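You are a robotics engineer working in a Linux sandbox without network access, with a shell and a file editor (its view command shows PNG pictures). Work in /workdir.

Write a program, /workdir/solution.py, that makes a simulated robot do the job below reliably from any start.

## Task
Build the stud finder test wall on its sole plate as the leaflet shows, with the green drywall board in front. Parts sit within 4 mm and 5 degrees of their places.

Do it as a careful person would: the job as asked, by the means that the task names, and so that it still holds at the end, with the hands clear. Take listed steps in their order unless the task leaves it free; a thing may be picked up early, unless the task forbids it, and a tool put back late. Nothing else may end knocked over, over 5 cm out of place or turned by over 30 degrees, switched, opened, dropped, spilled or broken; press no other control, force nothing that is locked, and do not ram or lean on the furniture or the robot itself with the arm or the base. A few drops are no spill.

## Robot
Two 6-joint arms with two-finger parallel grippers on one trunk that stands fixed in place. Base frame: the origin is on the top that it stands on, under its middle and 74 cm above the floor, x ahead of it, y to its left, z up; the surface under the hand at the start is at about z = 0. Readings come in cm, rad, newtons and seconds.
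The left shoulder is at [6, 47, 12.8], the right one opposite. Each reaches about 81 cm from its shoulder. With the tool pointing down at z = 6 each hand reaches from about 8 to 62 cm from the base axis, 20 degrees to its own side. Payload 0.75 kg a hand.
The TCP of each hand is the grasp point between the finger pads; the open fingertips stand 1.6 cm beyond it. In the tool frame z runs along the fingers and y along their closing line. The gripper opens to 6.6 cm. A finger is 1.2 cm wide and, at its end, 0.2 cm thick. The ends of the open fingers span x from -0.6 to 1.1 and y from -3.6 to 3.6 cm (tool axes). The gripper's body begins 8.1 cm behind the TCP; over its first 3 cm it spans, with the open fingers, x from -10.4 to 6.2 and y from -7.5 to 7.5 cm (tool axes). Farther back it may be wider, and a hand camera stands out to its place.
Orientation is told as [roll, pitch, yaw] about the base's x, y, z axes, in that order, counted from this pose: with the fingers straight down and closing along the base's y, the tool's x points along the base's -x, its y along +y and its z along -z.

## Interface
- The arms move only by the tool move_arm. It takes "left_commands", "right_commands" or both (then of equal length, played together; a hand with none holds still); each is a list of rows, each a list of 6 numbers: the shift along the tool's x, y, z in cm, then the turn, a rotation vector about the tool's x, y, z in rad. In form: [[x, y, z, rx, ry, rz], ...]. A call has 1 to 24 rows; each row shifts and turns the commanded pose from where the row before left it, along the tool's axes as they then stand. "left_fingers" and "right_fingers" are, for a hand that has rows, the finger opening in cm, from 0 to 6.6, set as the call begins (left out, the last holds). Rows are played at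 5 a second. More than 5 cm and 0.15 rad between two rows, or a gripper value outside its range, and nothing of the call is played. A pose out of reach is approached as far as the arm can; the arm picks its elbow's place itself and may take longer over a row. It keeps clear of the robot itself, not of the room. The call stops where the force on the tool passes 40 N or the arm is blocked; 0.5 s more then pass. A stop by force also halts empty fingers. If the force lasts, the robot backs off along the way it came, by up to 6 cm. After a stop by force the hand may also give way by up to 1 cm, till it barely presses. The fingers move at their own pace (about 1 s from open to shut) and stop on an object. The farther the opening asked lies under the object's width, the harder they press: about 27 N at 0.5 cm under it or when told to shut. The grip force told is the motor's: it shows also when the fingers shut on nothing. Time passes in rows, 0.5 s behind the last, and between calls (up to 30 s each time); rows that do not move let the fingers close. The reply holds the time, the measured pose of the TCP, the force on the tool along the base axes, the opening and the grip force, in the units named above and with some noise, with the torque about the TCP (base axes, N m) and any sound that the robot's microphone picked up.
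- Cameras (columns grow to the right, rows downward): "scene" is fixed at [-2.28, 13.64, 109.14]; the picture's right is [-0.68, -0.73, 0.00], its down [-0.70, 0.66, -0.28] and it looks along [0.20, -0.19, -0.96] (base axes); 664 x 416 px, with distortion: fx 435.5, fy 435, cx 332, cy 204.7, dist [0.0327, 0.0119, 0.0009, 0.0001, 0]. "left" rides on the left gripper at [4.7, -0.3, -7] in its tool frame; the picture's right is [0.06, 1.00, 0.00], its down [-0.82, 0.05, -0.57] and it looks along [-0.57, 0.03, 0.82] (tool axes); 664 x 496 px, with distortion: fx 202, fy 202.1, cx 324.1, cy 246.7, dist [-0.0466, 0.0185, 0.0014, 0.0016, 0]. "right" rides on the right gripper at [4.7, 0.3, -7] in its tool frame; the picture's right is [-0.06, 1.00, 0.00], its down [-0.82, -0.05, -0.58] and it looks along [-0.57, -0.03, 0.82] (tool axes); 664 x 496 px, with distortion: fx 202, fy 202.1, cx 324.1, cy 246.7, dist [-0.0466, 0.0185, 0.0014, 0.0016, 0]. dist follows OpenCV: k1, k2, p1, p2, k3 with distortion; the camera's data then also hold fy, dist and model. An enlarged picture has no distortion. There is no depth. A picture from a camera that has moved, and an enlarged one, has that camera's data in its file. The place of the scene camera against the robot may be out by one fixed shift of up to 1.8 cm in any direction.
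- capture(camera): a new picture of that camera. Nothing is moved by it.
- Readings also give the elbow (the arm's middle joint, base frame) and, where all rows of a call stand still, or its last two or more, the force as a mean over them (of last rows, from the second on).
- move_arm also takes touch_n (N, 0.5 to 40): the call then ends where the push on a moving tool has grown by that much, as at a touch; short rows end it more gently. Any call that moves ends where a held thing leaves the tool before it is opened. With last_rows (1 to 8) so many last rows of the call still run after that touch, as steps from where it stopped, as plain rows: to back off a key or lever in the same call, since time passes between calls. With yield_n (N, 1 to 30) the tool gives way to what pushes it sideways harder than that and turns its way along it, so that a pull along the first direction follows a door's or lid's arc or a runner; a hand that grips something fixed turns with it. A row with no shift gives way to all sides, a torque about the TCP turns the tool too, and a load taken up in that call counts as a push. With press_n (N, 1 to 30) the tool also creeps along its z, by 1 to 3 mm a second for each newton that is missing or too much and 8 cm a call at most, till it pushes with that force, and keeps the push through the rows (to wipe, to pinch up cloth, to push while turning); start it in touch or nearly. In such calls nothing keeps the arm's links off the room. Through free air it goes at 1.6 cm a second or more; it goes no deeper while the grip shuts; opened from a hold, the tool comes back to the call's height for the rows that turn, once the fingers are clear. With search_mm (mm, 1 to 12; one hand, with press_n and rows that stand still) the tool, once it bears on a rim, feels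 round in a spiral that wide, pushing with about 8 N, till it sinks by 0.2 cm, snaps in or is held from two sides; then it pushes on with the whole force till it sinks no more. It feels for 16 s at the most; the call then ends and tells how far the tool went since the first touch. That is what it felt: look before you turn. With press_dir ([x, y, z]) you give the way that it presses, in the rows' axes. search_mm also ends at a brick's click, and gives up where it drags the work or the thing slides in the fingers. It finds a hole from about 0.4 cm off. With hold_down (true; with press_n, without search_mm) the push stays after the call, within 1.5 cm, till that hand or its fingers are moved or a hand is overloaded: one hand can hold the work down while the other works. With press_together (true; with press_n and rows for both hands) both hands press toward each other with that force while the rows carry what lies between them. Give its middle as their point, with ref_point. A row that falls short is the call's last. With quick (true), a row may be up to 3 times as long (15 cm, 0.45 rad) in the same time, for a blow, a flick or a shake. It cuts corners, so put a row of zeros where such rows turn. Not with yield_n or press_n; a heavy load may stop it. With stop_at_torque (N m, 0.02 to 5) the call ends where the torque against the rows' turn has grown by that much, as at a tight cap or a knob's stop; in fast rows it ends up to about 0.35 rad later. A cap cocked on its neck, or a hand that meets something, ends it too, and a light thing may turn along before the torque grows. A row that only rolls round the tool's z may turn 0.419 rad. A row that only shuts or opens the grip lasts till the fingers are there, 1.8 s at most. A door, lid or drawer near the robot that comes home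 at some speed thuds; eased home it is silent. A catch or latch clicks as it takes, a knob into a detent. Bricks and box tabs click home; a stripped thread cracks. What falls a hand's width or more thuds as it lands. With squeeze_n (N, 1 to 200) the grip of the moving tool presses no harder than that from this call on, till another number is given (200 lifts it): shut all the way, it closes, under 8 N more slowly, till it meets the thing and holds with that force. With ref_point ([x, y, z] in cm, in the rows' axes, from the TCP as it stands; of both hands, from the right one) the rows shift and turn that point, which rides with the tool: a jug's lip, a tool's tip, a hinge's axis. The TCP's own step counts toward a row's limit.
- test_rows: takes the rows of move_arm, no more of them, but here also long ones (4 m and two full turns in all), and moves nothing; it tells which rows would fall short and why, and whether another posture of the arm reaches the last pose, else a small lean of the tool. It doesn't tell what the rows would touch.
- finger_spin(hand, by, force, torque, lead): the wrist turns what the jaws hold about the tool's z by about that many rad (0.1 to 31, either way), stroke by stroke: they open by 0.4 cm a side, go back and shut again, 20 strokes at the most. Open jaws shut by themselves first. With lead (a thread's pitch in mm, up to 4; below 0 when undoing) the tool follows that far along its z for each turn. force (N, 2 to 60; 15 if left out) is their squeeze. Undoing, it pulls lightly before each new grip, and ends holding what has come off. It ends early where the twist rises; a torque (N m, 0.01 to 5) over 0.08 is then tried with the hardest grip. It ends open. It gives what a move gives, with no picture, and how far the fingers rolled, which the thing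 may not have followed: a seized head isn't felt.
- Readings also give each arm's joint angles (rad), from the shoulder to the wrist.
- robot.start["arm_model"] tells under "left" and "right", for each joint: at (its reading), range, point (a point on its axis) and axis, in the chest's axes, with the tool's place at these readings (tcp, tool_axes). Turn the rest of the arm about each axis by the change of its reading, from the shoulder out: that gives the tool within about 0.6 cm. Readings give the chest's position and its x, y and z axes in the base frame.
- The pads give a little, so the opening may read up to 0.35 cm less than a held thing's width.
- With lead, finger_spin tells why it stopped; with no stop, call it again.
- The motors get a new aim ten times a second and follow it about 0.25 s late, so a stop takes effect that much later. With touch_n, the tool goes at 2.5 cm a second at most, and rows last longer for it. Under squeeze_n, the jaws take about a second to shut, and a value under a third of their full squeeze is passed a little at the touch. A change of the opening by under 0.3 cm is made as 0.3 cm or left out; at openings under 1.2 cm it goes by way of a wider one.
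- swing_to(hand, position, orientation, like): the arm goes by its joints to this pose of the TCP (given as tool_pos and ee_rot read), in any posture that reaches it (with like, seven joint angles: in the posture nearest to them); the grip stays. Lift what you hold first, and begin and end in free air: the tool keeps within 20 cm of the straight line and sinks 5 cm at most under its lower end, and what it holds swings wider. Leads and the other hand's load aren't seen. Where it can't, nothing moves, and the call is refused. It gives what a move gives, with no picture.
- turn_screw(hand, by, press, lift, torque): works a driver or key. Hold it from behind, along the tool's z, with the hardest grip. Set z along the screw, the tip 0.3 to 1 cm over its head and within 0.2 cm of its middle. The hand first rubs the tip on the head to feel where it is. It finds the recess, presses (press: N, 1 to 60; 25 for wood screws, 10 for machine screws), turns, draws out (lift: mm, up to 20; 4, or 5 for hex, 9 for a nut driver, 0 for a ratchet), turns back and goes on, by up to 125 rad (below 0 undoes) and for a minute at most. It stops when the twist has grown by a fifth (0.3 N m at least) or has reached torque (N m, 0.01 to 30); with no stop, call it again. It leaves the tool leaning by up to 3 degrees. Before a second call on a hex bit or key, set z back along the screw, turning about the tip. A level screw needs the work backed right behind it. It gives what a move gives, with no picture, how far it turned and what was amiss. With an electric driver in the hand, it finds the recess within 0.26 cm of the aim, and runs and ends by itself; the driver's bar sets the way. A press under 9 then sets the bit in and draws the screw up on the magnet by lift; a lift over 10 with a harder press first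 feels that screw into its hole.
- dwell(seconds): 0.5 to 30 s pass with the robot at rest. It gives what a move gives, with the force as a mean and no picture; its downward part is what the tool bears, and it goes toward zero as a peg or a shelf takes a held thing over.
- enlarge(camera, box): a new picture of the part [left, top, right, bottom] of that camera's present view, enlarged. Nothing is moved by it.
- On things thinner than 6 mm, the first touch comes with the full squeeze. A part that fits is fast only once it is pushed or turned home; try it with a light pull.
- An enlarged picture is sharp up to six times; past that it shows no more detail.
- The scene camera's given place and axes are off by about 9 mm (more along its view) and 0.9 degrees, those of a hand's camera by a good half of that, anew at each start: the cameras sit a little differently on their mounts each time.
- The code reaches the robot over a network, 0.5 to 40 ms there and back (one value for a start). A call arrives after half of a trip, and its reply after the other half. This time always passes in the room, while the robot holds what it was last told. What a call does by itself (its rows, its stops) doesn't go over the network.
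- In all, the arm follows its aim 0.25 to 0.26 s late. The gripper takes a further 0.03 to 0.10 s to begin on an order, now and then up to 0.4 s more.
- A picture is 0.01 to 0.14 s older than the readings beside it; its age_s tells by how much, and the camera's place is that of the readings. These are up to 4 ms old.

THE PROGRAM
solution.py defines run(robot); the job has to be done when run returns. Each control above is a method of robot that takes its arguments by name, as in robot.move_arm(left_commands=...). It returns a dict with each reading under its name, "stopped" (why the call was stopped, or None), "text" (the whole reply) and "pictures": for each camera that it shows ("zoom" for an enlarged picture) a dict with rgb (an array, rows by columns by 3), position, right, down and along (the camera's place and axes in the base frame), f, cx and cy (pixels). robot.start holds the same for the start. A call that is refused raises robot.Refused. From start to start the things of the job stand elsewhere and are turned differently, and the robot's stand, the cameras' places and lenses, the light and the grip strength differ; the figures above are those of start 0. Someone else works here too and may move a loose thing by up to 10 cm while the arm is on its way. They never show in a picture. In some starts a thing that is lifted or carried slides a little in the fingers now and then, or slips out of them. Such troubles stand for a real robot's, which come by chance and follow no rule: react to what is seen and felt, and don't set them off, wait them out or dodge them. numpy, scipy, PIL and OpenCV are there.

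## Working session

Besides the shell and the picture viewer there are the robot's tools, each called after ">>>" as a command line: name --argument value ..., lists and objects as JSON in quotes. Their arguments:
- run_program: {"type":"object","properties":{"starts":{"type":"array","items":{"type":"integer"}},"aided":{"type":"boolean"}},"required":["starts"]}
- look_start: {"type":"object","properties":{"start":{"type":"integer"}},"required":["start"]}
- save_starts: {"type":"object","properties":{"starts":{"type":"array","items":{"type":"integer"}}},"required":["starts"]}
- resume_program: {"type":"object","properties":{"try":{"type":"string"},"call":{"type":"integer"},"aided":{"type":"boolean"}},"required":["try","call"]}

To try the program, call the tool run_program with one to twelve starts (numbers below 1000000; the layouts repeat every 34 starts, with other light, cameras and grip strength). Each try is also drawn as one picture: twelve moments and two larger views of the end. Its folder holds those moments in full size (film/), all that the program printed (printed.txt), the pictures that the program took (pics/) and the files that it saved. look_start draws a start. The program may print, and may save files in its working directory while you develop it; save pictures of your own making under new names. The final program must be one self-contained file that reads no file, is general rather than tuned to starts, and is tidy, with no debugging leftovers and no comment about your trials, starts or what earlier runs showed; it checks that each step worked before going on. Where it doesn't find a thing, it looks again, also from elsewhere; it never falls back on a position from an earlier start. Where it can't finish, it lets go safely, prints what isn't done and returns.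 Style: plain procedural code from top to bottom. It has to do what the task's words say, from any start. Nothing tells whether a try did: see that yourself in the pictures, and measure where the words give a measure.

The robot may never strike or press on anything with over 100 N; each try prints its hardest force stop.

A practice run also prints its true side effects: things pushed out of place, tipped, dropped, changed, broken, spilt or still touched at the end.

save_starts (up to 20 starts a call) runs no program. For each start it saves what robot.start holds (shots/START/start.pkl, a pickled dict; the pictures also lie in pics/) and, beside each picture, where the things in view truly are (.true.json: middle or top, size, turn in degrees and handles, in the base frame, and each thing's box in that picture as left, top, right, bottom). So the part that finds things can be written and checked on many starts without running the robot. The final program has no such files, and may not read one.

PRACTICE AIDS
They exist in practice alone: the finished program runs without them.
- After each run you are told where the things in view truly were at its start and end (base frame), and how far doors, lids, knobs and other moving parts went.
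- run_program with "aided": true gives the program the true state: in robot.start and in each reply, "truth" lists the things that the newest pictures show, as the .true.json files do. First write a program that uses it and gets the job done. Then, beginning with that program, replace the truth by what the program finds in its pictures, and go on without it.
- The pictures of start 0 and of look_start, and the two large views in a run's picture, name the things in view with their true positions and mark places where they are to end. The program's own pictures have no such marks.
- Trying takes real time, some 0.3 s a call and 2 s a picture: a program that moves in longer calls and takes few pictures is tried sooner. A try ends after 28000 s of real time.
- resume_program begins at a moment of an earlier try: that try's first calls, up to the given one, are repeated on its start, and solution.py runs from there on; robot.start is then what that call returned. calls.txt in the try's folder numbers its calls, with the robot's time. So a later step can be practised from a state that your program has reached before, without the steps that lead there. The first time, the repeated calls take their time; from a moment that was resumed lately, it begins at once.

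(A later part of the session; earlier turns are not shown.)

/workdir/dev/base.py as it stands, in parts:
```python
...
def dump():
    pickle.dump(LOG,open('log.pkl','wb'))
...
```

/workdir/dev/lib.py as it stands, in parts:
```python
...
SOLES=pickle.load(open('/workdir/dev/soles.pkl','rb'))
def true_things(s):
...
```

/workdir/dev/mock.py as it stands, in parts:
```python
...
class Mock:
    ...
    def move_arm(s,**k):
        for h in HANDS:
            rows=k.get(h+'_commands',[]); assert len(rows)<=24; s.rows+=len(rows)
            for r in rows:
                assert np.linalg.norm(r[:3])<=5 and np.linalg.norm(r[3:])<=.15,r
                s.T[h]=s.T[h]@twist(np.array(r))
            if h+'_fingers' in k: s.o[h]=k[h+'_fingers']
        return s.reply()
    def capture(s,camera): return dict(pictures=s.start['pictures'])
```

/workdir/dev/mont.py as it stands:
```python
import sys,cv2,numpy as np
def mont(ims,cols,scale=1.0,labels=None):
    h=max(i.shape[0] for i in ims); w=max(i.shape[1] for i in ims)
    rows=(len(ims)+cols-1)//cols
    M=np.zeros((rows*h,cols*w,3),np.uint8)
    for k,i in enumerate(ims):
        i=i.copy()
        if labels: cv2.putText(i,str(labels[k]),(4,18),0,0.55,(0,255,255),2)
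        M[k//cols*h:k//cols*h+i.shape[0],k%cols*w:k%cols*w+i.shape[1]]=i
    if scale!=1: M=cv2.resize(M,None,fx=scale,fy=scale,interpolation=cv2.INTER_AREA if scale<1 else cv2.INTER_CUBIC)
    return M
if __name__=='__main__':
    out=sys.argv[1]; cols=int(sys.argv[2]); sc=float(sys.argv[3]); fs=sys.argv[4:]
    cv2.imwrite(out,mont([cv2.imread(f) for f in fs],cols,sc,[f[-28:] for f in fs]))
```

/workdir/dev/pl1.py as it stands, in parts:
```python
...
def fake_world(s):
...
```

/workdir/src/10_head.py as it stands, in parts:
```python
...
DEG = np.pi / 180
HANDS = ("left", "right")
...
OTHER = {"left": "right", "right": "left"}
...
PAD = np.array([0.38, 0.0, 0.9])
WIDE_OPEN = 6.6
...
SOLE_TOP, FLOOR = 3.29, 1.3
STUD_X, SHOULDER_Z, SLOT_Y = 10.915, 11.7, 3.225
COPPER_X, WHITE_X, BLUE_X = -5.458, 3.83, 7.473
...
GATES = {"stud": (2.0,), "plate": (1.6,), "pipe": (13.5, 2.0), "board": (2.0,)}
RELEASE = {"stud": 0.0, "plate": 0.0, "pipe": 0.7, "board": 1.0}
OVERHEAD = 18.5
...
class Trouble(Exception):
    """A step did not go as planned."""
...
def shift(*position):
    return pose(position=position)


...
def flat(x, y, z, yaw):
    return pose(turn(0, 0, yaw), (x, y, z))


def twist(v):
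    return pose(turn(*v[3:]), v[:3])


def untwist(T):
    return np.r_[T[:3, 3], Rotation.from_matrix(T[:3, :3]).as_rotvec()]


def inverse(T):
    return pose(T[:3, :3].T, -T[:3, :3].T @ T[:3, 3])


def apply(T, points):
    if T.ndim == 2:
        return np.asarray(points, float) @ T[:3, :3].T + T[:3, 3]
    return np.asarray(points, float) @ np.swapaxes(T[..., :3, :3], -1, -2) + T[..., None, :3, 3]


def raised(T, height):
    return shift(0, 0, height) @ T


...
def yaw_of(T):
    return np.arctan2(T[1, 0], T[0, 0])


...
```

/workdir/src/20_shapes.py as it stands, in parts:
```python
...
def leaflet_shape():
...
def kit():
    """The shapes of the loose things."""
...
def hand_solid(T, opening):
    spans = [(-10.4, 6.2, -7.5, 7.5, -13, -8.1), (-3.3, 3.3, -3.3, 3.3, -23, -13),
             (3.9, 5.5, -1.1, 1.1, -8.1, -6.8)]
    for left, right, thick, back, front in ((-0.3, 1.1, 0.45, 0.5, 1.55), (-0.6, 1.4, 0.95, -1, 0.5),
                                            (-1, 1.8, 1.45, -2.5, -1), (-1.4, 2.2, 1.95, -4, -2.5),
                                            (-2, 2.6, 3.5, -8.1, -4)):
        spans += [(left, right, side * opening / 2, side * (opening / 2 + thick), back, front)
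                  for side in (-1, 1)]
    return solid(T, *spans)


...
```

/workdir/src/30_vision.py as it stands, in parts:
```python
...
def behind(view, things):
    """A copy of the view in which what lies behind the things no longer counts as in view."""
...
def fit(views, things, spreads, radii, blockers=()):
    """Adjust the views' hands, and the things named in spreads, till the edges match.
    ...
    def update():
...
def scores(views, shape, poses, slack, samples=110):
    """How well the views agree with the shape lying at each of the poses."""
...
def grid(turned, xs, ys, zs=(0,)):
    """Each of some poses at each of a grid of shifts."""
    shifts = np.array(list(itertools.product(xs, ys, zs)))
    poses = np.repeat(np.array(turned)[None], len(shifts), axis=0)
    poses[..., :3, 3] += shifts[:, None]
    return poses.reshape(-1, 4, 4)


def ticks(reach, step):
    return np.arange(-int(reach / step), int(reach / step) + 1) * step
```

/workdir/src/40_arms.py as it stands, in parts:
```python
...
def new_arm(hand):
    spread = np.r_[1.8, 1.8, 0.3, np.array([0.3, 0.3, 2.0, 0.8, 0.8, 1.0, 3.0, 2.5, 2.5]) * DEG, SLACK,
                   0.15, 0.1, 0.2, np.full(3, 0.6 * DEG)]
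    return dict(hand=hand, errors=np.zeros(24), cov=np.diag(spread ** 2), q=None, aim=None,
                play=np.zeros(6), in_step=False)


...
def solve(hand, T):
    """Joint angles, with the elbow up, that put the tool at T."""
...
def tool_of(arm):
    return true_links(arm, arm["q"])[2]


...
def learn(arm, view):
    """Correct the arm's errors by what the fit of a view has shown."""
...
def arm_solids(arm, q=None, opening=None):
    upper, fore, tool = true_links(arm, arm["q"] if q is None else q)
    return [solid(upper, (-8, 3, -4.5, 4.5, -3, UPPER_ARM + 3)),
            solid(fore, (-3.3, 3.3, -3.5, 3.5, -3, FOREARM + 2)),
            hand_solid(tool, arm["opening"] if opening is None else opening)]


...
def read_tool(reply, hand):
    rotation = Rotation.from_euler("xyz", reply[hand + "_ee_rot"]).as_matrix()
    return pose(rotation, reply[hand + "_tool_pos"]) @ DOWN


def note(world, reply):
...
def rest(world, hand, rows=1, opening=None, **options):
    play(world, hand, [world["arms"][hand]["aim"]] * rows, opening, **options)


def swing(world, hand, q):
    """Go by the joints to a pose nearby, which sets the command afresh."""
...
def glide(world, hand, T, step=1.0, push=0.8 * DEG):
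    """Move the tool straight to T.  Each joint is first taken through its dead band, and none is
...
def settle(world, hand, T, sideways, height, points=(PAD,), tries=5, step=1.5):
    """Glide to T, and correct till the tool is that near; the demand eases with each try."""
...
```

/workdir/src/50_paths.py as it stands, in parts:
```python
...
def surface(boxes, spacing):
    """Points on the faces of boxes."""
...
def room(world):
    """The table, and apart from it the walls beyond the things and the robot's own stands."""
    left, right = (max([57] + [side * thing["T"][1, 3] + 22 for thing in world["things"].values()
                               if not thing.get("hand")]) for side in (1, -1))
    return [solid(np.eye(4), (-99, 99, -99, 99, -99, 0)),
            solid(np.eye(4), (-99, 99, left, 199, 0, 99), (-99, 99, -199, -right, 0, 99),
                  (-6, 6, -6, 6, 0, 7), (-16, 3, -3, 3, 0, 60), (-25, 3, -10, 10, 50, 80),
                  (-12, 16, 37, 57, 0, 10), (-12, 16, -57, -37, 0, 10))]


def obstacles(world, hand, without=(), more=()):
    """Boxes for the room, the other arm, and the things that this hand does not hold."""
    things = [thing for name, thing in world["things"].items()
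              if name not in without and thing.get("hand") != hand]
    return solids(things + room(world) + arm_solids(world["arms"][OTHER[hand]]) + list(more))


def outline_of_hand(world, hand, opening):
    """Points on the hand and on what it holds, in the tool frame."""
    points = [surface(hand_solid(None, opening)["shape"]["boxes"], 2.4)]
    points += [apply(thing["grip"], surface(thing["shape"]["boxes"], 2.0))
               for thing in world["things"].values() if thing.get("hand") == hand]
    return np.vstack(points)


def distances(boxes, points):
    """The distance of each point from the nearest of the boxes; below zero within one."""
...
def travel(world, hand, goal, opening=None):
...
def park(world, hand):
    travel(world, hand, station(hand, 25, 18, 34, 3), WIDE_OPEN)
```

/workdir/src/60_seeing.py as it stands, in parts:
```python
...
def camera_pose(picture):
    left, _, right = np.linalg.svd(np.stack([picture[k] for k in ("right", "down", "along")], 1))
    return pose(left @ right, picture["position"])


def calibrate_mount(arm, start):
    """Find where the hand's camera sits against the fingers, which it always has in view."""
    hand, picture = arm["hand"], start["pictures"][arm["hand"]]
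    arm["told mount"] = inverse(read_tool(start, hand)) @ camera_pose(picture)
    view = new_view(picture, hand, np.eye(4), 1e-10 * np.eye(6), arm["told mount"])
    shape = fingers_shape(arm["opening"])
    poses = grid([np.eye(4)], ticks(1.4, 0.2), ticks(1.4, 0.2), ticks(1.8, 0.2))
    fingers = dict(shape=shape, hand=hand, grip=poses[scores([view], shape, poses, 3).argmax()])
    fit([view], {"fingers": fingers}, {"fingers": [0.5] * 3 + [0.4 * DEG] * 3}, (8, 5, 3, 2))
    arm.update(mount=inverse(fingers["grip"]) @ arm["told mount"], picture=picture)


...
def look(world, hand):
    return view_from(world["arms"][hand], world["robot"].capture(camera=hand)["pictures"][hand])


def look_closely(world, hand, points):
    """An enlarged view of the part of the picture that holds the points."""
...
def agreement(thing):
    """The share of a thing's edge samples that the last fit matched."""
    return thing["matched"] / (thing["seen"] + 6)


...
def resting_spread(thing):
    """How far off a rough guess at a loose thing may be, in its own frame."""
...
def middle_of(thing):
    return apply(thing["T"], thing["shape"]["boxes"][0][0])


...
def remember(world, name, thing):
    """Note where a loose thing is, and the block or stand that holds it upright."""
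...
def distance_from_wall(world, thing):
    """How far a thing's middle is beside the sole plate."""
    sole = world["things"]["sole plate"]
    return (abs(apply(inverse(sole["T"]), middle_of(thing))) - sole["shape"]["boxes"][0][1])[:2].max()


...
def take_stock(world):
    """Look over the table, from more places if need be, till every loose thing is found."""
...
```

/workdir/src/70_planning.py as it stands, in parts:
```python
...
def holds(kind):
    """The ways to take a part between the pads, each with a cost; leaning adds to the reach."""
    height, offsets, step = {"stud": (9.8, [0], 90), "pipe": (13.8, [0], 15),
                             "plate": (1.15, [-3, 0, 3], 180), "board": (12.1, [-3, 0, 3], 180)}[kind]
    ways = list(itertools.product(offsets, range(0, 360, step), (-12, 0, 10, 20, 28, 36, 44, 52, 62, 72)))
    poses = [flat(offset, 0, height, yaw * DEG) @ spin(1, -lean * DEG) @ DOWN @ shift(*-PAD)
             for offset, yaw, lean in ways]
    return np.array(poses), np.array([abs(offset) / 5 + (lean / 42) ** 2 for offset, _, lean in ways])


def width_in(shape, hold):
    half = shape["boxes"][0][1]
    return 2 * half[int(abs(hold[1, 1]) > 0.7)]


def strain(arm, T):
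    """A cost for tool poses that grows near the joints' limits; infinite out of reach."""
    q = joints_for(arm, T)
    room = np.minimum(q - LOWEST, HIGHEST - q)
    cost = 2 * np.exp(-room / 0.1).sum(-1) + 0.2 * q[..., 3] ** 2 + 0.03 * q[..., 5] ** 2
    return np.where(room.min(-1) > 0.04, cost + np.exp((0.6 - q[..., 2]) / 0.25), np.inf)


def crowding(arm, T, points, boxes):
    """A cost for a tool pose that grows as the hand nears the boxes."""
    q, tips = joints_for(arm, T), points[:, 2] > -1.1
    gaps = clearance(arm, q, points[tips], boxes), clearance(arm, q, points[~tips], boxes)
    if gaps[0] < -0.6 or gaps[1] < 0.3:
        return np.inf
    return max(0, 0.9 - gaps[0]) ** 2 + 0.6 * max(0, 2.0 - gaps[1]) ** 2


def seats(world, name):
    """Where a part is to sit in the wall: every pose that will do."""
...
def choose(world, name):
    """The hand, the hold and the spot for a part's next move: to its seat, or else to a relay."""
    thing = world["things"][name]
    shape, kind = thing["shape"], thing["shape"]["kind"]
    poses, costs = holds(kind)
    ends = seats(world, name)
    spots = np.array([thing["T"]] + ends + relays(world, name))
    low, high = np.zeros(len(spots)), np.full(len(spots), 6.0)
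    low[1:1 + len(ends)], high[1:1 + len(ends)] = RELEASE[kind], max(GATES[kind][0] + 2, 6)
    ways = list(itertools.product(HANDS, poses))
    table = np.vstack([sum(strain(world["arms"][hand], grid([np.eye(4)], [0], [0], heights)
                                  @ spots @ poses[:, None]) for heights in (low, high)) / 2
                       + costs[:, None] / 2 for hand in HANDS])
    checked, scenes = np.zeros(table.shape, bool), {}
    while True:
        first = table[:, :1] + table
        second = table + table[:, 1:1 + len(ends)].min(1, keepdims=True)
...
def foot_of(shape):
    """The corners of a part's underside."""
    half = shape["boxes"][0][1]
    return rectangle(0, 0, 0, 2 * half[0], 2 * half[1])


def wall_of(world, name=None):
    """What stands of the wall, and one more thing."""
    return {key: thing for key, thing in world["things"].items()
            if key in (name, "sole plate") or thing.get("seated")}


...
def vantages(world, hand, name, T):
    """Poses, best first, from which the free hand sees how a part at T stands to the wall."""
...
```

```bash
cd /workdir/dev && cat > pl2.py <<'E'
from pl1 import *
for s in (7,12):
    w=fake_world(s)
    for n in w['places']:
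        if n in('top plate','plywood board','drywall board'):
            t=w['things'][n]; kind=t['shape']['kind']; P,C=holds(kind); seat=seats(w,n)[0]
            for h in HANDS:
                a=w['arms'][h]; pts=outline_of_hand(w,h,3.5); bx=obstacles(w,h,[n])
                for i,hold in enumerate(P):
                    c=[float(strain(a,raised(T,z)@hold)) for T,z in((t['T'],0),(t['T'],6),(seat,1),(seat,4),(seat,6))]
                    if n=='top plate' and h=='left' and np.isfinite(c[0]) and abs(hold[0,3])<1.5 or n!='top plate' and h=='right' and np.isfinite(c[2]):
                        print(s,n[:4],h[0],'off %.0f lean %.0f'%(apply(hold,PAD)[0],np.degrees(np.arcsin(hold[0,2]))),np.sign(hold[1,1]),np.array(c),'%.1f'%crowding(a,t['T']@hold,pts,bx) if np.isfinite(c[0]) else '', '%.1f'%crowding(a,raised(seat,1)@hold,outline_of_hand(w,h,1.9),bx) if np.isfinite(c[2]) else '',solve(h,t['T']@hold) if n=='top plate' else '')
        w['things'][n]['T']=seats(w,n)[0]; w['things'][n]['seated']=True
E
python pl2.py
```

```text
7 top  l off 0 lean -12 1.0 [0.27 0.12 0.05 0.07 0.1 ] inf 0.5 [-0.09 -0.36  2.73  0.26  0.86  1.07]
7 top  l off 0 lean 0 1.0 [0.33 0.14 0.03 0.04 0.05] inf 0.4 [ 0.19 -0.41  2.74  0.    0.81  1.53]
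7 top  l off 0 lean 10 1.0 [0.37 0.18 0.03 0.04 0.04] inf 0.5 [ 0.42 -0.39  2.74 -0.23  0.84  1.93]
7 top  l off 0 lean 20 1.0 [0.39 0.22 0.05 0.05 0.05] inf 0.7 [ 0.64 -0.31  2.72 -0.41  0.92  2.26]
7 top  l off 0 lean 28 1.0 [0.41 0.26 0.08 0.08 0.07] inf 0.7 [ 0.78 -0.22  2.7  -0.5   1.    2.46]
7 top  l off 0 lean 36 1.0 [0.46 0.3  0.14 0.13 0.12] inf 0.8 [ 0.89 -0.11  2.67 -0.56  1.08  2.62]
7 top  l off 0 lean 44 1.0 [0.64 0.35 0.23 0.2  0.18] inf 0.8 [ 0.97  0.01  2.63 -0.59  1.15  2.75]
7 top  l off 0 lean 52 1.0 [1.06 0.46 0.34 0.3  0.27] inf 0.9 [ 1.04  0.13  2.59 -0.61  1.23  2.84]
7 top  l off 0 lean 12 -1.0 [0.28 0.12 0.17 0.18 0.18] inf 0.5 [ 0.52 -0.37  2.73 -0.27  0.85 -1.1 ]
7 top  l off 0 lean 0 -1.0 [0.33 0.14 0.2  0.21 0.22] inf 0.4 [ 0.24 -0.41  2.74  0.    0.81 -1.56]
7 top  l off 0 lean -10 -1.0 [0.37 0.18 0.24 0.25 0.27] inf 0.5 [ 0.   -0.39  2.74  0.23  0.85 -1.95]
7 top  l off 0 lean -20 -1.0 [0.38 0.22 0.29 0.34 0.41] inf 0.7 [-0.21 -0.31  2.72  0.4   0.92 -2.28]
7 top  l off 0 lean -28 -1.0 [0.4  0.26 0.39 0.55 0.77] inf 0.7 [-0.34 -0.21  2.69  0.49  1.   -2.48]
7 top  l off 0 lean -36 -1.0 [0.46 0.3  0.67 1.16  inf] inf 0.8 [-0.45 -0.1   2.66  0.55  1.08 -2.63]
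7 top  l off 0 lean -44 -1.0 [0.64 0.35 1.48  inf  inf] inf 0.8 [-0.53  0.02  2.62  0.58  1.16 -2.75]
7 top  l off 0 lean -52 -1.0 [1.06 0.46  inf  inf  inf] inf  [-0.6   0.14  2.58  0.6   1.24 -2.84]
7 plyw r off -3 lean -62 -1.0 [0.53 0.43 0.96 1.24 1.75] inf inf 
7 plyw r off -3 lean -72 -1.0 [0.7  0.59 0.88 0.83 0.83] inf inf 
7 plyw r off 0 lean -52 -1.0 [0.36 0.29 0.76 1.14 1.85] inf inf 
7 plyw r off 0 lean -62 -1.0 [0.51 0.42 0.52 0.52 0.55] inf inf 
7 plyw r off 0 lean -72 -1.0 [0.66 0.56 0.76 0.68 0.64] inf inf 
7 plyw r off 3 lean -44 -1.0 [0.26 0.21 0.62 0.99 1.67] 0.5 inf 
7 plyw r off 3 lean -52 -1.0 [0.36 0.29 0.36 0.41 0.48] 1.4 inf 
7 plyw r off 3 lean -62 -1.0 [0.49 0.41 0.46 0.41 0.39] 1.7 inf 
7 plyw r off 3 lean -72 -1.0 [0.62 0.54 0.76 0.67 0.62] 1.7 inf 
7 dryw r off -3 lean -52 -1.0 [0.4  0.29 0.67 0.97 1.51] 0.0 inf 
7 dryw r off -3 lean -62 -1.0 [0.59 0.45 0.55 0.49 0.5 ] 0.0 inf 
7 dryw r off -3 lean -72 -1.0 [0.79 0.64 1.01 0.87 0.78] 0.0 inf 
7 dryw r off 0 lean -44 -1.0 [0.26 0.19 0.53 0.83 1.32] 0.0 inf 
7 dryw r off 0 lean -52 -1.0 [0.39 0.29 0.31 0.34 0.4 ] 0.0 inf 
7 dryw r off 0 lean -62 -1.0 [0.56 0.44 0.55 0.44 0.39] 0.0 inf 
7 dryw r off 0 lean -72 -1.0 [0.74 0.6  1.   0.88 0.79] 0.0 inf 
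7 dryw r off 3 lean -36 -1.0 [0.17 0.13 0.49 0.81 1.38] 0.0 inf 
7 dryw r off 3 lean -44 -1.0 [0.26 0.2  0.23 0.29 0.36] 0.0 inf 
7 dryw r off 3 lean -52 -1.0 [0.38 0.29 0.25 0.23 0.23] 0.0 inf 
7 dryw r off 3 lean -62 -1.0 [0.53 0.42 0.61 0.47 0.4 ] 0.0 inf 
7 dryw r off 3 lean -72 -1.0 [0.68 0.56 1.03 0.89 0.81] 0.0 inf 
12 top  l off 0 lean -12 1.0 [0.42 0.17 0.05 0.07 0.1 ] inf 0.5 [ 0.04 -0.42  2.77  0.29  0.82  1.32]
12 top  l off 0 lean 0 1.0 [0.38 0.17 0.03 0.04 0.05] inf 0.4 [ 0.33 -0.43  2.75  0.    0.82  1.81]
12 top  l off 0 lean 10 1.0 [0.35 0.2  0.03 0.04 0.04] inf 0.5 [ 0.55 -0.36  2.72 -0.2   0.88  2.17]
12 top  l off 0 lean 20 1.0 [0.34 0.23 0.05 0.05 0.05] inf 0.7 [ 0.73 -0.26  2.68 -0.34  0.97  2.44]
12 top  l off 0 lean 28 1.0 [0.38 0.26 0.08 0.08 0.07] inf 0.7 [ 0.84 -0.16  2.63 -0.41  1.05  2.59]
12 top  l off 0 lean 36 1.0 [0.5  0.31 0.14 0.12 0.12] inf 0.8 [ 0.92 -0.05  2.59 -0.45  1.13  2.71]
12 top  l off 0 lean 44 1.0 [0.76 0.41 0.23 0.2  0.18] inf 0.8 [ 0.99  0.07  2.54 -0.48  1.22  2.8 ]
12 top  l off 0 lean 52 1.0 [1.22 0.56 0.34 0.3  0.27] inf 0.9 [ 1.04  0.19  2.49 -0.49  1.3   2.87]
12 top  l off 0 lean 12 -1.0 [0.2  0.09 0.18 0.18 0.19] inf 0.5 [ 0.63 -0.33  2.7  -0.23  0.89 -0.87]
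12 top  l off 0 lean 0 -1.0 [0.32 0.12 0.2  0.21 0.22] inf 0.4 [ 0.38 -0.42  2.75  0.    0.81 -1.28]
12 top  l off 0 lean -10 -1.0 [0.43 0.17 0.24 0.25 0.27] inf 0.5 [ 0.14 -0.44  2.77  0.24  0.81 -1.69]
12 top  l off 0 lean -20 -1.0 [0.53 0.24 0.3  0.35 0.42] inf 0.7 [-0.11 -0.39  2.78  0.45  0.87 -2.08]
12 top  l off 0 lean -28 -1.0 [0.57 0.3  0.41 0.57 0.81] inf 0.7 [-0.28 -0.3   2.77  0.57  0.95 -2.34]
12 top  l off 0 lean -36 -1.0 [0.6  0.35 0.7  1.23  inf] inf 0.8 [-0.42 -0.19  2.76  0.65  1.02 -2.55]
12 top  l off 0 lean -44 -1.0 [0.73 0.4  1.59  inf  inf] inf 0.8 [-0.53 -0.06  2.73  0.69  1.1  -2.71]
12 top  l off 0 lean -52 -1.0 [1.17 0.48  inf  inf  inf] inf  [-0.62  0.07  2.7   0.71  1.17 -2.84]
12 plyw r off -3 lean -62 -1.0 [1.35 0.93 0.82 0.98 1.27] inf inf 
12 plyw r off -3 lean -72 -1.0 [ inf 1.61 0.85 0.78 0.77]  inf 
12 plyw r off 0 lean -44 -1.0 [0.26 0.1  2.88  inf  inf] 0.5 inf 
12 plyw r off 0 lean -52 -1.0 [0.8  0.3  0.63 0.88 1.29] inf inf 
12 plyw r off 0 lean -62 -1.0 [1.28 0.87 0.5  0.48 0.5 ] inf inf 
12 plyw r off 0 lean -72 -1.0 [ inf 1.58 0.76 0.68 0.63]  inf 
12 plyw r off 3 lean -36 -1.0 [0.09 0.05 2.54  inf  inf] 0.0 inf 
12 plyw r off 3 lean -44 -1.0 [0.3  0.11 0.52 0.77 1.18] 0.5 inf 
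12 plyw r off 3 lean -52 -1.0 [0.79 0.31 0.33 0.37 0.42] 1.4 inf 
12 plyw r off 3 lean -62 -1.0 [1.21 0.8  0.46 0.4  0.38] 1.7 inf 
12 plyw r off 3 lean -72 -1.0 [ inf 1.47 0.77 0.68 0.62]  inf 
12 dryw r off -3 lean -44 -1.0 [0.34 0.08 2.49  inf  inf] 0.0 inf 
12 dryw r off -3 lean -52 -1.0 [ inf 0.45 0.56 0.77 1.09]  inf 
12 dryw r off -3 lean -62 -1.0 [ inf  inf 0.54 0.47 0.46]  inf 
12 dryw r off -3 lean -72 -1.0 [ inf  inf 1.02 0.88 0.79]  inf 
12 dryw r off 0 lean -36 -1.0 [0.08 0.03 2.12  inf  inf] 0.0 inf 
12 dryw r off 0 lean -44 -1.0 [0.44 0.1  0.45 0.66 0.98] 0.0 inf 
12 dryw r off 0 lean -52 -1.0 [ inf 0.52 0.29 0.31 0.35]  inf 
12 dryw r off 0 lean -62 -1.0 [ inf  inf 0.57 0.44 0.39]  inf 
12 dryw r off 0 lean -72 -1.0 [ inf  inf 1.02 0.89 0.81]  inf 
12 dryw r off 3 lean -28 -1.0 [0.03 0.02 2.21  inf  inf] 0.0 inf 
12 dryw r off 3 lean -36 -1.0 [0.09 0.03 0.41 0.65 1.01] 0.0 inf 
12 dryw r off 3 lean -44 -1.0 [0.52 0.11 0.21 0.26 0.31] 0.0 inf 
12 dryw r off 3 lean -52 -1.0 [ inf 0.55 0.25 0.22 0.22]  inf 
12 dryw r off 3 lean -62 -1.0 [ inf  inf 0.62 0.48 0.4 ]  inf 
12 dryw r off 3 lean -72 -1.0 [ inf  inf 1.05 0.91 0.82]  inf 
```

```bash
cd /workdir && python - <<'E'
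p='src/50_paths.py'; s=open(p).read()
s=s.replace('''(-12, 16, 37, 57, 0, 10), (-12, 16, -57, -37, 0, 10))]''','''(-12, 16, 37, 57, 0, 2.5), (-12, 16, -57, -37, 0, 2.5),
                  (-8, 11.5, 41.5, 52.5, 0, 16), (-8, 11.5, -52.5, -41.5, 0, 16))]''')
open(p,'w').write(s)
p='src/70_planning.py'; s=open(p).read()
s=s.replace('points[:, 2] > -1.1','points[:, 2] > -2.6').replace('"board": (12.1,','"board": (12.2,').replace("max(GATES[kind][0] + 2, 6)","GATES[kind][0] + 2.5")
open(p,'w').write(s)
p='src/10_head.py'; s=open(p).read()
s=s.replace('"board": 1.0}','"board": 1.3}')
open(p,'w').write(s)
E
cat > src/80_job.py <<'E'
# ---------------------------------------------------------------- taking a part

def overhead(arm, T, rise):
    """T raised by as much of the rise as the arm comfortably reaches."""
    poses = grid([T], [0], [0], np.linspace(max(rise, 0), 0, 16))
    costs = strain(arm, poses)
    return poses[np.argmax(costs <= max(0.9, costs.min()))]


def sight(world, hand, name, reach):
    """Look for a resting part within reach of where it is expected, and say if it is there."""
    arm, things = world["arms"][hand], world["things"]
    view, thing = look(world, hand), dict(things[name])
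    others = [other for key, other in things.items() if name not in key]
    near = grid([thing["T"]], ticks(reach, reach / 8), ticks(reach, reach / 8))
    thing["T"] = near[scores([behind(view, others)], thing["shape"], near, 2.5).argmax()]
    fit([view], {name: thing}, {name: resting_spread(thing)}, (6, 4, 3, 2),
        [other for key, other in things.items() if key != name])
    if thing["matched"] < 15 or agreement(thing) < 0.42:
        return False
    learn(arm, view)
    remember(world, name, thing)
    return True


def pick(world, name, hand, hold):
    """Take a part, looking at it again as the hand comes nearer; False if it is not there."""
    arm, things = world["arms"][hand], world["things"]
    shape = things[name]["shape"]
    width = width_in(shape, hold)
    top = apply(things[name]["T"], surface(shape["boxes"], 99))[:, 2].max()
    pad = apply(things[name]["T"] @ hold, PAD)[2]
    above = overhead(arm, things[name]["T"] @ hold, max(OVERHEAD + 1.5, top + 5) - pad)
    travel(world, hand, above, WIDE_OPEN)
    if not sight(world, hand, name, 2.0):
        return False
    rest(world, hand, 3, min(WIDE_OPEN, width + 2.6))
    for height, sideways in ((top + 2.4 - pad, 0.3), (0, 0.15)):
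        settle(world, hand, raised(things[name]["T"] @ hold, top + 2.4 - pad), 0.3, 1.0, tries=2, step=2.5)
        settle(world, hand, raised(things[name]["T"] @ hold, height), sideways, 0.2, tries=3)
        if not sight(world, hand, name, 0.8):
            glide(world, hand, above, 2.0)
            return False
    thing = things[name]
    settle(world, hand, thing["T"] @ hold, 0.1, 0.15)
    rest(world, hand, 7, 0)
    if abs(arm["opening"] - width + 0.1) > 0.45:
        rest(world, hand, 5, min(WIDE_OPEN, width + 2.6))
        glide(world, hand, above, 2.0)
        return False
    grip = inverse(tool_of(arm)) @ thing["T"]
    grip = shift(0, -apply(grip, apply(hold, PAD))[1], 0) @ grip
    thing.update(hand=hand, grip=grip, width=arm["opening"], origin=thing["T"], seated=False)
    glide(world, hand, raised(tool_of(arm), 3.5), 0.8)
    glide(world, hand, overhead(arm, tool_of(arm), OVERHEAD - 3.5), 2.5)
    return True


# ---------------------------------------------------------------- setting a part in its seat

def post(world, hand, name, T):
    """Send the free hand to where it sees the part at T and the wall."""
    for vantage in vantages(world, hand, name, T)[:4]:
        try:
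            return travel(world, hand, vantage, WIDE_OPEN)
        except Trouble:
            continue
    raise Trouble(f"no view of the {name}")


def best_guess(views, thing, cov, place):
    """The pose, within a covariance, at which the views best show a thing."""
    moves = np.random.default_rng(0).multivariate_normal(np.zeros(6), cov, 2500)
    moves *= np.linspace(0, 1.8, len(moves))[:, None]
    moves = np.array([twist(move) for move in moves])
    total = sum(scores([view], thing["shape"], place(moves), 1.5 * view["zoom"]) for view in views)
    return moves[np.argmax(total - np.linspace(0, 0.02, len(moves)))]


def watch(world, name, hands, afresh=False):
    """Measure, with the cameras of these hands, how a part stands to the wall."""
    things, arms = wall_of(world, name), world["arms"]
    thing, sole = things[name], things["sole plate"]
    blockers = [other for key, other in world["things"].items() if key not in things]
    foot = apply(thing["T"], foot_of(thing["shape"]))
    points = np.vstack([foot + step for step in np.vstack([np.eye(3), -np.eye(3)]) * 5])
    if afresh:
        points = np.vstack([points] + [apply(t["T"], surface(t["shape"]["boxes"], 99)) for t in (thing, sole)])
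    views = [behind(look_closely(world, hand, points), arm_solids(arms[OTHER[hand]])) for hand in hands]
    held = [0.3, 0.06, 0.3, 1 * DEG, 4 * DEG, 1 * DEG]
    spreads = {name: held if thing.get("hand") else [0.3] * 3 + [2 * DEG] * 3}
    for key, member in things.items():
        if member.get("seated") and key != name:
            spreads[key] = [0.05, 0.05, 0.02, 0.3 * DEG, 0.3 * DEG, 0.3 * DEG]
    if afresh:
        for view in views:
            others = [other for other in world["things"].values() if other is not sole]
            local = inverse(view["T"]) @ sole["T"]
            view["T"] = view["T"] @ inverse(best_guess(
                [behind(view, others)], sole, view["cov"], lambda moves: view["T"] @ moves @ local))
    fit(views, things, spreads, (5, 3, 2, 1.5) if afresh else (3, 2, 1.5), blockers)
    if agreement(thing) < 0.4:
        raise Trouble(f"the {name} is not where it should be")
    for view in views:
        learn(arms[view["hand"]], view)
    return views


def offset(thing, seat):
    """How far a part's foot is beside the line that rises from its seat, and how high above it."""
    foot = foot_of(thing["shape"]) * (thing["shape"]["kind"] != "pipe")
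    error = apply(inverse(seat) @ thing["T"], foot) - foot
    return np.linalg.norm(error[:, :2], axis=1).max(), error[:, 2].mean()


def steer(world, name, seat, height, sideways, within, tries=5, step=1.0):
    """Bring a held part to a height above its seat."""
    thing = world["things"][name]
    foot = apply(thing["grip"], foot_of(thing["shape"]) * (thing["shape"]["kind"] != "pipe"))
    goal = seat @ shift(0, 0, height) @ inverse(thing["grip"])
    settle(world, thing["hand"], goal, sideways, within, foot, tries, step)


def enter(world, name, seat, gate):
    """Line a part's foot up over an opening and lower it in; lift and look again if it lands on the rim."""
    thing = world["things"][name]
    sideways = {"pipe": 0.04, "plate": 0.15}.get(thing["shape"]["kind"], 0.08)
    post(world, OTHER[thing["hand"]], name, seat @ shift(0, 0, gate + 0.5))
    watch(world, name, HANDS, afresh=True)
    steer(world, name, seat, gate + 1.3, 0.2, 0.3)
    watch(world, name, HANDS)
    for _ in range(10):
        for _ in range(3):
            steer(world, name, seat, gate + 0.45, sideways, 0.25, 8)
            watch(world, name, HANDS)
            if offset(thing, seat)[0] < 2 * sideways:
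                break
        steer(world, name, seat, gate - 0.7, 9, 0.15, 2, 0.3)
        watch(world, name, HANDS)
        if offset(thing, seat)[1] < gate - 0.36:
            return
    raise Trouble(f"the {name} does not go in")


def let_go(world, name):
    """Open the fingers a little and draw them up off the part."""
    thing = world["things"][name]
    hand = thing.pop("hand")
    arm, kind = world["arms"][hand], thing["shape"]["kind"]
    rest(world, hand, 5, thing["width"] + {"board": 0.5, "pipe": 0.9}.get(kind, 1.6))
    top = apply(thing["T"], surface(thing["shape"]["boxes"], 99))[:, 2].max()
    glide(world, hand, raised(tool_of(arm), top + 2.2 - apply(tool_of(arm), PAD)[2]), 0.8)
    glide(world, hand, overhead(arm, tool_of(arm), max(OVERHEAD + 3 - tool_of(arm)[2, 3], 1)), 2.0)


def carry(world, name, T):
    """Take a held part over the other things and down to T."""
    thing = world["things"][name]
    hand, goal = thing["hand"], T @ inverse(thing["grip"])
    travel(world, hand, overhead(world["arms"][hand], goal, OVERHEAD - T[2, 3]))
    glide(world, hand, goal, 2.0)


def set_down(world, name, spot):
    """Rest a held part on the table, or back where it came from."""
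    thing = world["things"][name]
    carry(world, name, raised(spot, 3.5))
    steer(world, name, spot, 3.0, 0.15, 0.3)
    steer(world, name, spot, 0.6, 0.15, 0.2)
    steer(world, name, spot, -0.25, 9, 0.1, 2, 0.3)
    let_go(world, name)
    thing["T"] = spot


def insert(world, name, seat):
    """Set a held part in its seat, and say whether it sits there once it is let go."""
    thing = world["things"][name]
    kind, hand = thing["shape"]["kind"], thing["hand"]
    aside = np.sign(world["places"][name][1]) * 2.0
    carry(world, name, seat @ shift(0, aside, GATES[kind][0] + 2.5))
    for gate in GATES[kind]:
        if gate != GATES[kind][0]:
            steer(world, name, seat, gate + 1.5, 0.3, 0.3, 3, 0.8)
        enter(world, name, seat, gate)
    steer(world, name, seat, RELEASE[kind] or -0.2, 9, 0.15, 3, 0.4)
    let_go(world, name)
    thing["T"] = seat
    watch(world, name, [OTHER[hand]], afresh=True)
    error = untwist(inverse(seat @ shift(*thing["shape"]["boxes"][0][0]))
                    @ thing["T"] @ shift(*thing["shape"]["boxes"][0][0]))
    thing["seated"] = np.linalg.norm(error[:3]) < 0.3 and np.linalg.norm(error[3:5]) < 3 * DEG
    park(world, OTHER[hand])


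def fit_part(world, name):
    """Bring one part to its place, whatever it takes; say whether it is there."""
    things = world["things"]
    for _ in range(8):
        if name not in things:
            take_stock(world)
        if name not in things:
            return False
        hand, hold, spot, last = choose(world, name)
        if world["arms"][OTHER[hand]].get("busy"):
            park(world, OTHER[hand])
        world["arms"][OTHER[hand]]["busy"], world["arms"][hand]["busy"] = False, True
        if not pick(world, name, hand, hold):
            take_stock(world)
        elif last:
            insert(world, name, spot)
        else:
            set_down(world, name, spot)
        if name in things and things[name].get("seated"):
            return True
    return False


def places(world):
    """Each part's place on the sole plate, in the leaflet's order; the far pine stud comes first."""
    things = world["things"]
    pines = sorted(("pine stud 1", "pine stud 2"), key=lambda name: distance_from_wall(world, things[name]))
    far = -np.sign(apply(inverse(things["sole plate"]["T"]), middle_of(things[pines[1]]))[0]) * STUD_X
    return {pines[0]: (far, 0, FLOOR), pines[1]: (-far, 0, FLOOR), "steel stud": (0, 0, FLOOR),
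            "top plate": (0, 0, FLOOR + SHOULDER_Z), "copper pipe": (COPPER_X, 0, FLOOR),
            "white pipe": (WHITE_X, 0, FLOOR), "blue conduit": (BLUE_X, 0, FLOOR),
            "plywood board": (0, SLOT_Y, FLOOR), "drywall board": (0, -SLOT_Y, FLOOR)}


def run(robot):
    world = dict(robot=robot, arms={hand: new_arm(hand) for hand in HANDS}, things={})
    note(world, robot.start)
    for hand, arm in world["arms"].items():
        calibrate_mount(arm, robot.start)
        swing(world, hand, arm["q"] + (0, -0.22, 0.06, 0, 0.06, 0))
        park(world, hand)
    take_stock(world)
    world["places"] = places(world)
    for name in world["places"]:
        if not fit_part(world, name):
            print("Not done:", name)
            break
    for hand in HANDS:
        park(world, hand)
E
cd dev; python pl1.py 7 12 17
```

```text
7 4s L0 L0 L0 L0 L10 L10 L28 FAIL L44
12 4s L0 L0 L0 L0 L28 L36 R44 FAIL R36
17 4s L28 L0 L10 L20 R44 R20 R28 R20 R10
```

```bash
cd /workdir/dev && cat > pl2.py <<'E'
from pl1 import *
for s in (7,12):
    w=fake_world(s)
    for n in w['places']:
        if n in('plywood board',):
            t=w['things'][n]; kind=t['shape']['kind']; P,C=holds(kind); seat=seats(w,n)[0]
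            h='right'; a=w['arms'][h]; pts=outline_of_hand(w,h,1.9); bx=obstacles(w,h,[n])
            for i,hold in enumerate(P):
                c=[float(strain(a,raised(T,z)@hold)) for T,z in((t['T'],0),(t['T'],6),(seat,1.3),(seat,4.5))]
                if np.isfinite(c).all():
                    d=distances(bx,apply(raised(seat,1.3)@hold,pts)); tips=pts[:,2]>-2.6
                    print(s,'off %.0f lean %.0f'%(apply(hold,PAD)[0],np.degrees(np.arcsin(hold[0,2]))),np.array(c),'%.1f'%crowding(a,t['T']@hold,outline_of_hand(w,h,3.5),bx),d[tips].min(),pts[tips][d[tips].argmin()],d[~tips].min(),pts[~tips][d[~tips].argmin()])
        w['things'][n]['T']=seats(w,n)[0]; w['things'][n]['seated']=True
E
python pl2.py
```

```text
7 off -3 lean -62 [0.53 0.43 0.99 1.35] inf -0.7128179196017502 [1.4 1.9 0.5] -0.8864890746340613 [ 6.2   3.21 -8.1 ]
7 off -3 lean -72 [0.69 0.59 0.87 0.82] inf -0.8464708488710798 [1.4 1.9 0.5] -0.699999999999998 [ 2.6   2.7  -6.05]
7 off 0 lean -52 [0.36 0.29 0.79 1.28] inf -0.8999999999999972 [ 2.2  2.9 -2.5] -0.07324342223436675 [ 2.2  2.9 -4. ]
7 off 0 lean -62 [0.51 0.42 0.52 0.53] inf -0.8999999999999972 [ 2.2  2.9 -2.5] -0.8864890746340613 [ 6.2   3.21 -8.1 ]
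7 off 0 lean -72 [0.65 0.56 0.75 0.67] inf -0.8999999999999972 [ 2.2  2.9 -2.5] -0.7429875539185791 [ 6.2   3.21 -8.1 ]
7 off 3 lean -44 [0.26 0.21 0.65 1.13] 0.4 -0.474999999999997 [1.1  1.4  1.55] -0.27223962799910884 [ 2.6  2.7 -4. ]
7 off 3 lean -52 [0.36 0.29 0.36 0.43] 1.2 -0.5575063785485949 [1.4 1.9 0.5] -0.29124342223436206 [ 2.2  2.9 -4. ]
7 off 3 lean -62 [0.49 0.41 0.45 0.4 ] 1.7 -0.7128179196017502 [1.4 1.9 0.5] -0.17499999999999982 [ 5.5  1.1 -6.8]
7 off 3 lean -72 [0.62 0.54 0.75 0.65] 1.7 -0.8464708488710798 [1.4 1.9 0.5] -0.5971621937380004 [ 2.6  2.7 -4. ]
12 off -3 lean -62 [1.34 0.92 0.83 1.05] inf -0.7128179196017502 [1.4 1.9 0.5] -0.8864890746340613 [ 6.2   3.21 -8.1 ]
12 off 0 lean -52 [0.79 0.29 0.66 0.97] inf -0.9000000000000008 [ 2.2  2.9 -2.5] -0.07324342223436675 [ 2.2  2.9 -4. ]
12 off 0 lean -62 [1.27 0.86 0.5  0.49] inf -0.9000000000000008 [ 2.2  2.9 -2.5] -0.8864890746340613 [ 6.2   3.21 -8.1 ]
12 off 3 lean -44 [0.29 0.11 0.54 0.86] 0.4 -0.47500000000000053 [1.1  1.4  1.55] -0.27223962799910884 [ 2.6  2.7 -4. ]
12 off 3 lean -52 [0.78 0.31 0.33 0.38] 1.2 -0.5575063785485949 [1.4 1.9 0.5] -0.29124342223436206 [ 2.2  2.9 -4. ]
12 off 3 lean -62 [1.2  0.79 0.45 0.39] 1.7 -0.7128179196017502 [1.4 1.9 0.5] -0.17500000000000338 [ 5.5  1.1 -6.8]
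```

```bash
cd /workdir && ls runs/011_start0/pics | head -5 && python - <<'E'
p='src/20_shapes.py'; s=open(p).read()
s=s.replace('''(-2, 2.6, 3.5, -8.1, -4)):''','''(-1.6, 2.2, 2.9, -6, -4), (-2, 2.6, 3.5, -8.1, -6)):''')
open(p,'w').write(s)
p='src/70_planning.py'; s=open(p).read()
s=s.replace('''    if gaps[0] < -0.6 or gaps[1] < 0.3:
        return np.inf
    return max(0, 0.9 - gaps[0]) ** 2 + 0.6 * max(0, 2.0 - gaps[1]) ** 2''','''    if gaps[0] < -0.7 or gaps[1] < -0.3:
        return np.inf
    return max(0, 0.9 - gaps[0]) ** 2 + 0.5 * max(0, 2.0 - gaps[1]) ** 3''')
open(p,'w').write(s)
E
cat > dev/debug.py <<'E'


# ================================================================ development hooks
import pickle, time, traceback, copy, os
np.set_printoptions(precision=2, suppress=True, linewidth=200)
DBG = dict(calls=0, pics=0, log=None, truth={}, moves=[], t0=time.time(), world=None, n=0, base=0)

def say(*a):
    if DBG["log"] is None: DBG["log"] = open("log.txt", "w")
    print("[%d p%d]" % (DBG["calls"] + DBG["base"], DBG["pics"]), *a, file=DBG["log"], flush=True)

class Spy:
    def __init__(s, robot): s.r = robot; s.start = robot.start; s.Refused = robot.Refused
    def __getattr__(s, k):
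        def f(**kw):
            r = getattr(s.r, k)(**kw); DBG["calls"] += 1; DBG["pics"] += len(r.get("pictures") or {})
            if "left_wrist_force" in r: DBG["force"] = {h: np.array(r[h + "_wrist_force"]) for h in HANDS}
            if r.get("stopped"): say("STOPPED", k, r["stopped"])
            t = r.get("text", "")
            for line in t.split("\n"):
                if any(x in line.lower() for x in ("sound", "thud", "short", "click", "heard")): say("TEXT", line[:200])
            if r.get("truth"): DBG["truth"] = r["truth"]
            return r
        return f

def snapshot(world, tag, extra=None):
    w = {k: v for k, v in world.items() if k != "robot"}
    w["arms"] = {h: dict(a, picture=dict(a["picture"], rgb=None)) for h, a in world["arms"].items()}
    w["things"] = {n: (dict(t, shape=None) if n in KITNAMES else t) for n, t in world["things"].items()}
    os.makedirs("snap", exist_ok=True)
    pickle.dump((w, DBG["pics"], extra), open("snap/%04d_%s.pkl" % (DBG["calls"] + DBG["base"], tag), "wb"))
KITNAMES = list(kit()) + ["sole plate"]

def rel(world, name):
    t = world["things"][name]; seat = world["things"]["sole plate"]["T"] @ shift(*world["places"][name])
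    E = inverse(seat) @ t["T"]; s = "foot %s lean %s" % (E[:3, 3], E[:2, 2] / DEG)
    if t["shape"]["kind"] != "pipe": s += " yaw %.1f" % ((yaw_of(E) / DEG + 90) % 180 - 90)
    return s

def true_of(world, name):
    t = world["things"][name]; c = apply(t["T"], (0, 0, {"stud": 6.65}.get(t["shape"]["kind"], t["shape"]["boxes"][0][0][2])))
    tr = DBG["truth"]; tr = tr["things"] if isinstance(tr, dict) and "things" in tr else tr
    k = [x for x in tr if x["name"] == name.rstrip(" 12")]
    if not k: return ""
    x = min(k, key=lambda x: np.linalg.norm(c - x["centre"]))
    return "| true %s est-true %s tilt %s" % (np.array(x["centre"]), c - x["centre"], x.get("tilt"))

def hook(fn, before=None, after=None):
    old = globals()[fn]
    def new(*a, **k):
        if before: before(*a, **k)
        try: r = old(*a, **k)
        except Trouble as e:
            say("TROUBLE in", fn, e); raise
        if after: after(r, *a, **k)
        return r
    globals()[fn] = new

def _watch_after(r, world, name, hands, afresh=False):
    t = world["things"][name]; so = world["things"]["sole plate"]
    say(" watch", "*" if afresh else "", rel(world, name), "m %d/%d sole %d/%d" % (t["matched"], t["seen"], so["matched"], so["seen"]), true_of(world, name))
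def _sight_before(world, hand, name, reach):
    snapshot(world, "sight", (hand, name, reach)); DBG["old"] = world["things"][name]["T"]; DBG["oldtool"] = tool_of(world["arms"][hand])
def _sight_after(r, world, hand, name, reach):
    t = world["things"][name]; d = apply(inverse(tool_of(world["arms"][hand])), middle_of(t)) - apply(inverse(DBG["oldtool"]), middle_of(dict(t, T=DBG["old"])))
    say(" sight", r, "moved", d, "m %d/%d" % (t["matched"], t["seen"]), true_of(world, name))
def _steer_before(*a, **k): DBG["c0"] = DBG["calls"]
def _steer_after(r, world, name, seat, height, *a, **k):
    t = world["things"][name]
    say(" steer %.2f (%d)" % (height, DBG["calls"] - DBG["c0"]), rel(world, name), "F", DBG["force"][t["hand"]])
def _play_after(r, world, hand, aims, opening=None, **k):
    a = world["arms"][hand]; DBG["moves"].append((DBG["calls"], hand, np.array(aims), a["q"], a["play"], DBG["force"][hand]))
hook("watch", lambda world, *a, **k: snapshot(world, "watch", (a, k)), _watch_after)
hook("sight", _sight_before, _sight_after)
hook("steer", _steer_before, _steer_after)
hook("play", None, _play_after)
hook("choose", None, lambda r, world, name: say("CHOOSE", name, r[0], "lean %.0f" % np.degrees(np.arccos(-r[1][2, 2])), "pad", apply(r[1], PAD), "to", r[2][:3, 3], r[3], "t=%.0f" % (time.time() - DBG["t0"])))
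hook("pick", None, lambda r, world, name, hand, hold: say("PICK", r, "opening %.2f" % world["arms"][hand]["opening"]))
hook("post", None, lambda r, world, hand, name, T: say(" post", hand, "eye-work", apply(inverse(world["things"]["sole plate"]["T"]) @ tool_of(world["arms"][hand]), world["arms"][hand]["mount"][:3, 3]) - world["places"][name]))
hook("insert", None, lambda r, world, name, seat: say("INSERTED", name, world["things"][name].get("seated")))
hook("take_stock", lambda world: DBG.update(world=world), lambda r, world: say("STOCK", {n: tuple(np.round(middle_of(t), 1).tolist()) for n, t in world["things"].items() if n in kit() and not t.get("seated")}))
hook("fit_part", lambda world, name: snapshot(world, "part", name))
_run = run
def run(robot):
    try: _run(Spy(robot))
    except Exception:
        say(traceback.format_exc()); print(traceback.format_exc()[-400:])
    say("END t=%.0f" % (time.time() - DBG["t0"]))
    pickle.dump(DBG["moves"], open("moves.pkl", "wb"))
E
cat > dev/mk1.py <<'E'
# whole program on the kinematic mock with perfect sight
import lib,os,sys
from lib import *
from mock import Mock
os.makedirs('/tmp/mk',exist_ok=True); os.chdir('/tmp/mk')
def take_stock(world):
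    if 'sole plate' in world['things']: raise RuntimeError('restock')
    tt=true_things(S); world['things']['sole plate']=tt.pop('sole plate')
    if 'leaflet' not in tt: tt['leaflet']=dict(shape=leaflet_shape(),T=flat(55,SOLES[S][1]+8,0,-90*DEG))
    for n,t in tt.items(): remember(world,n,t)
def sight(world,hand,name,reach):
    world['things'][name].update(matched=0,seen=0); world['robot'].width[hand]=0; lib.NAME=name; return True
def watch(world,name,hands,afresh=False):
    for n in(name,'sole plate'): world['things'][n].update(matched=0,seen=0)
def calibrate_mount(arm,st):
    arm['picture']=st['pictures'][arm['hand']]; arm['mount']=arm['told mount']=inverse(read_tool(st,arm['hand']))@camera_pose(arm['picture'])
_pick=lib.pick
def pick(world,name,hand,hold):
    lib.W=width_in(world['things'][name]['shape'],hold)-.08; return _pick(world,name,hand,hold)
class M(Mock):
    def move_arm(s,**k):
        for h in HANDS:
            if k.get(h+'_fingers')==0: k[h+'_fingers']=lib.W
        return Mock.move_arm(s,**k)
for f in(take_stock,sight,watch,calibrate_mount,pick): setattr(lib,f.__name__,f)
exec(compile(open('/workdir/dev/debug.py').read().replace('"log.txt"','"log%d.txt"%os.getpid()'),'debug','exec'),lib.__dict__); lib.snapshot=lambda *a:None
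for S in map(int,sys.argv[1:]):
    r=M(S); t=time.time(); lib.run(r); print(S,'calls',r.calls,'rows',r.rows,'%.0fs'%(time.time()-t),flush=True)
E
cd dev; rm -f /tmp/mk/log*; python mk1.py 0 && head -60 /tmp/mk/log*.txt | cut -c1-170
```

```text
000_left.json
000_left.png
000_right.json
000_right.png
000_scene.json
ght(world, hand, name, 2.0):
           ~~~~~^^^^^^^^^^^^^^^^^^^^^^^^
  File "debug", line 52, in new
  File "/workdir/dev/mk1.py", line 12, in sight
    world['things'][name].update(matched=0,seen=0); world['robot'].width[hand]=0; lib.NAME=name; return True
                                                    ~~~~~~~~~~~~~~~~~~~~^^^^^^
TypeError: 'function' object does not support item assignment

0 calls 9 rows 84 1s
[6 p0] STOCK {'pine stud 1': (20.7, 16.9, 5.8), 'steel stud': (37.3, 32.7, 5.8), 'pine stud 2': (42.8, 10.5, 5.8), 'top plate': (11.1, 22.5, 0.9), 'copper pipe': (12.1, -
[6 p0] CHOOSE pine stud 2 right lean 44 pad [0.  0.  9.8] to [ 33.36 -15.05   1.3 ] True t=1
[9 p0] Traceback (most recent call last):
  File "debug", line 85, in run
  File "/workdir/src/80_job.py", line 239, in run
    if not fit_part(world, name):
           ~~~~~~~~^^^^^^^^^^^^^
  File "debug", line 52, in new
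  File "/workdir/src/80_job.py", line 207, in fit_part
    if not pick(world, name, hand, hold):
           ~~~~^^^^^^^^^^^^^^^^^^^^^^^^^
  File "debug", line 52, in new
  File "/workdir/dev/mk1.py", line 19, in pick
    lib.W=width_in(world['things'][name]['shape'],hold)-.08; return _pick(world,name,hand,hold)
                                                                    ~~~~~^^^^^^^^^^^^^^^^^^^^^^
  File "/workdir/src/80_job.py", line 35, in pick
    if not sight(world, hand, name, 2.0):
           ~~~~~^^^^^^^^^^^^^^^^^^^^^^^^
  File "debug", line 52, in new
  File "/workdir/dev/mk1.py", line 12, in sight
    world['things'][name].update(matched=0,seen=0); world['robot'].width[hand]=0; lib.NAME=name; return True
                                                    ~~~~~~~~~~~~~~~~~~~~^^^^^^
TypeError: 'function' object does not support item assignment

[9 p0] END t=1
```

```bash
cd /workdir/dev; sed -i "s/ world\['robot'\].width\[hand\]=0; lib.NAME=name;//" mk1.py; rm -f /tmp/mk/log*; python mk1.py 0 && grep -v -e steer -e watch -e sight /tmp/mk/log*.txt | cut -c1-150 | tail -50
```

```text
ir/src/80_job.py", line 210, in fit_part
    insert(world, name, spot)
    ~~~~~~^^^^^^^^^^^^^^^^^^^
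  File "debug", line 52, in new
  File "/workdir/src/80_job.py", line 184, in insert
    enter(world, name, seat, gate)
    ~~~~~^^^^^^^^^^^^^^^^^^^^^^^^^
  File "/workdir/src/80_job.py", line 142, in enter
    raise Trouble(f"the {name} does not go in")
lib.Trouble: the pine stud 2 does not go in

0 calls 289 rows 1171 4s
[6 p0] STOCK {'pine stud 1': (20.7, 16.9, 5.8), 'steel stud': (37.3, 32.7, 5.8), 'pine stud 2': (42.8, 10.5, 5.8), 'top plate': (11.1, 22.5, 0.9), 'co
[6 p0] CHOOSE pine stud 2 right lean 44 pad [0.  0.  9.8] to [ 33.36 -15.05   1.3 ] True t=1
[20 p0] PICK True opening 3.72
[26 p0]  post left eye-work [-17.81 -14.84  13.87]
[289 p0] TROUBLE in insert the pine stud 2 does not go in
[289 p0] TROUBLE in fit_part the pine stud 2 does not go in
[289 p0] Traceback (most recent call last):
  File "debug", line 85, in run
  File "/workdir/src/80_job.py", line 239, in run
    if not fit_part(world, name):
           ~~~~~~~~^^^^^^^^^^^^^
  File "debug", line 52, in new
  File "/workdir/src/80_job.py", line 210, in fit_part
    insert(world, name, spot)
    ~~~~~~^^^^^^^^^^^^^^^^^^^
  File "debug", line 52, in new
  File "/workdir/src/80_job.py", line 184, in insert
    enter(world, name, seat, gate)
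    ~~~~~^^^^^^^^^^^^^^^^^^^^^^^^^
  File "/workdir/src/80_job.py", line 142, in enter
    raise Trouble(f"the {name} does not go in")
lib.Trouble: the pine stud 2 does not go in

[289 p0] END t=4
```

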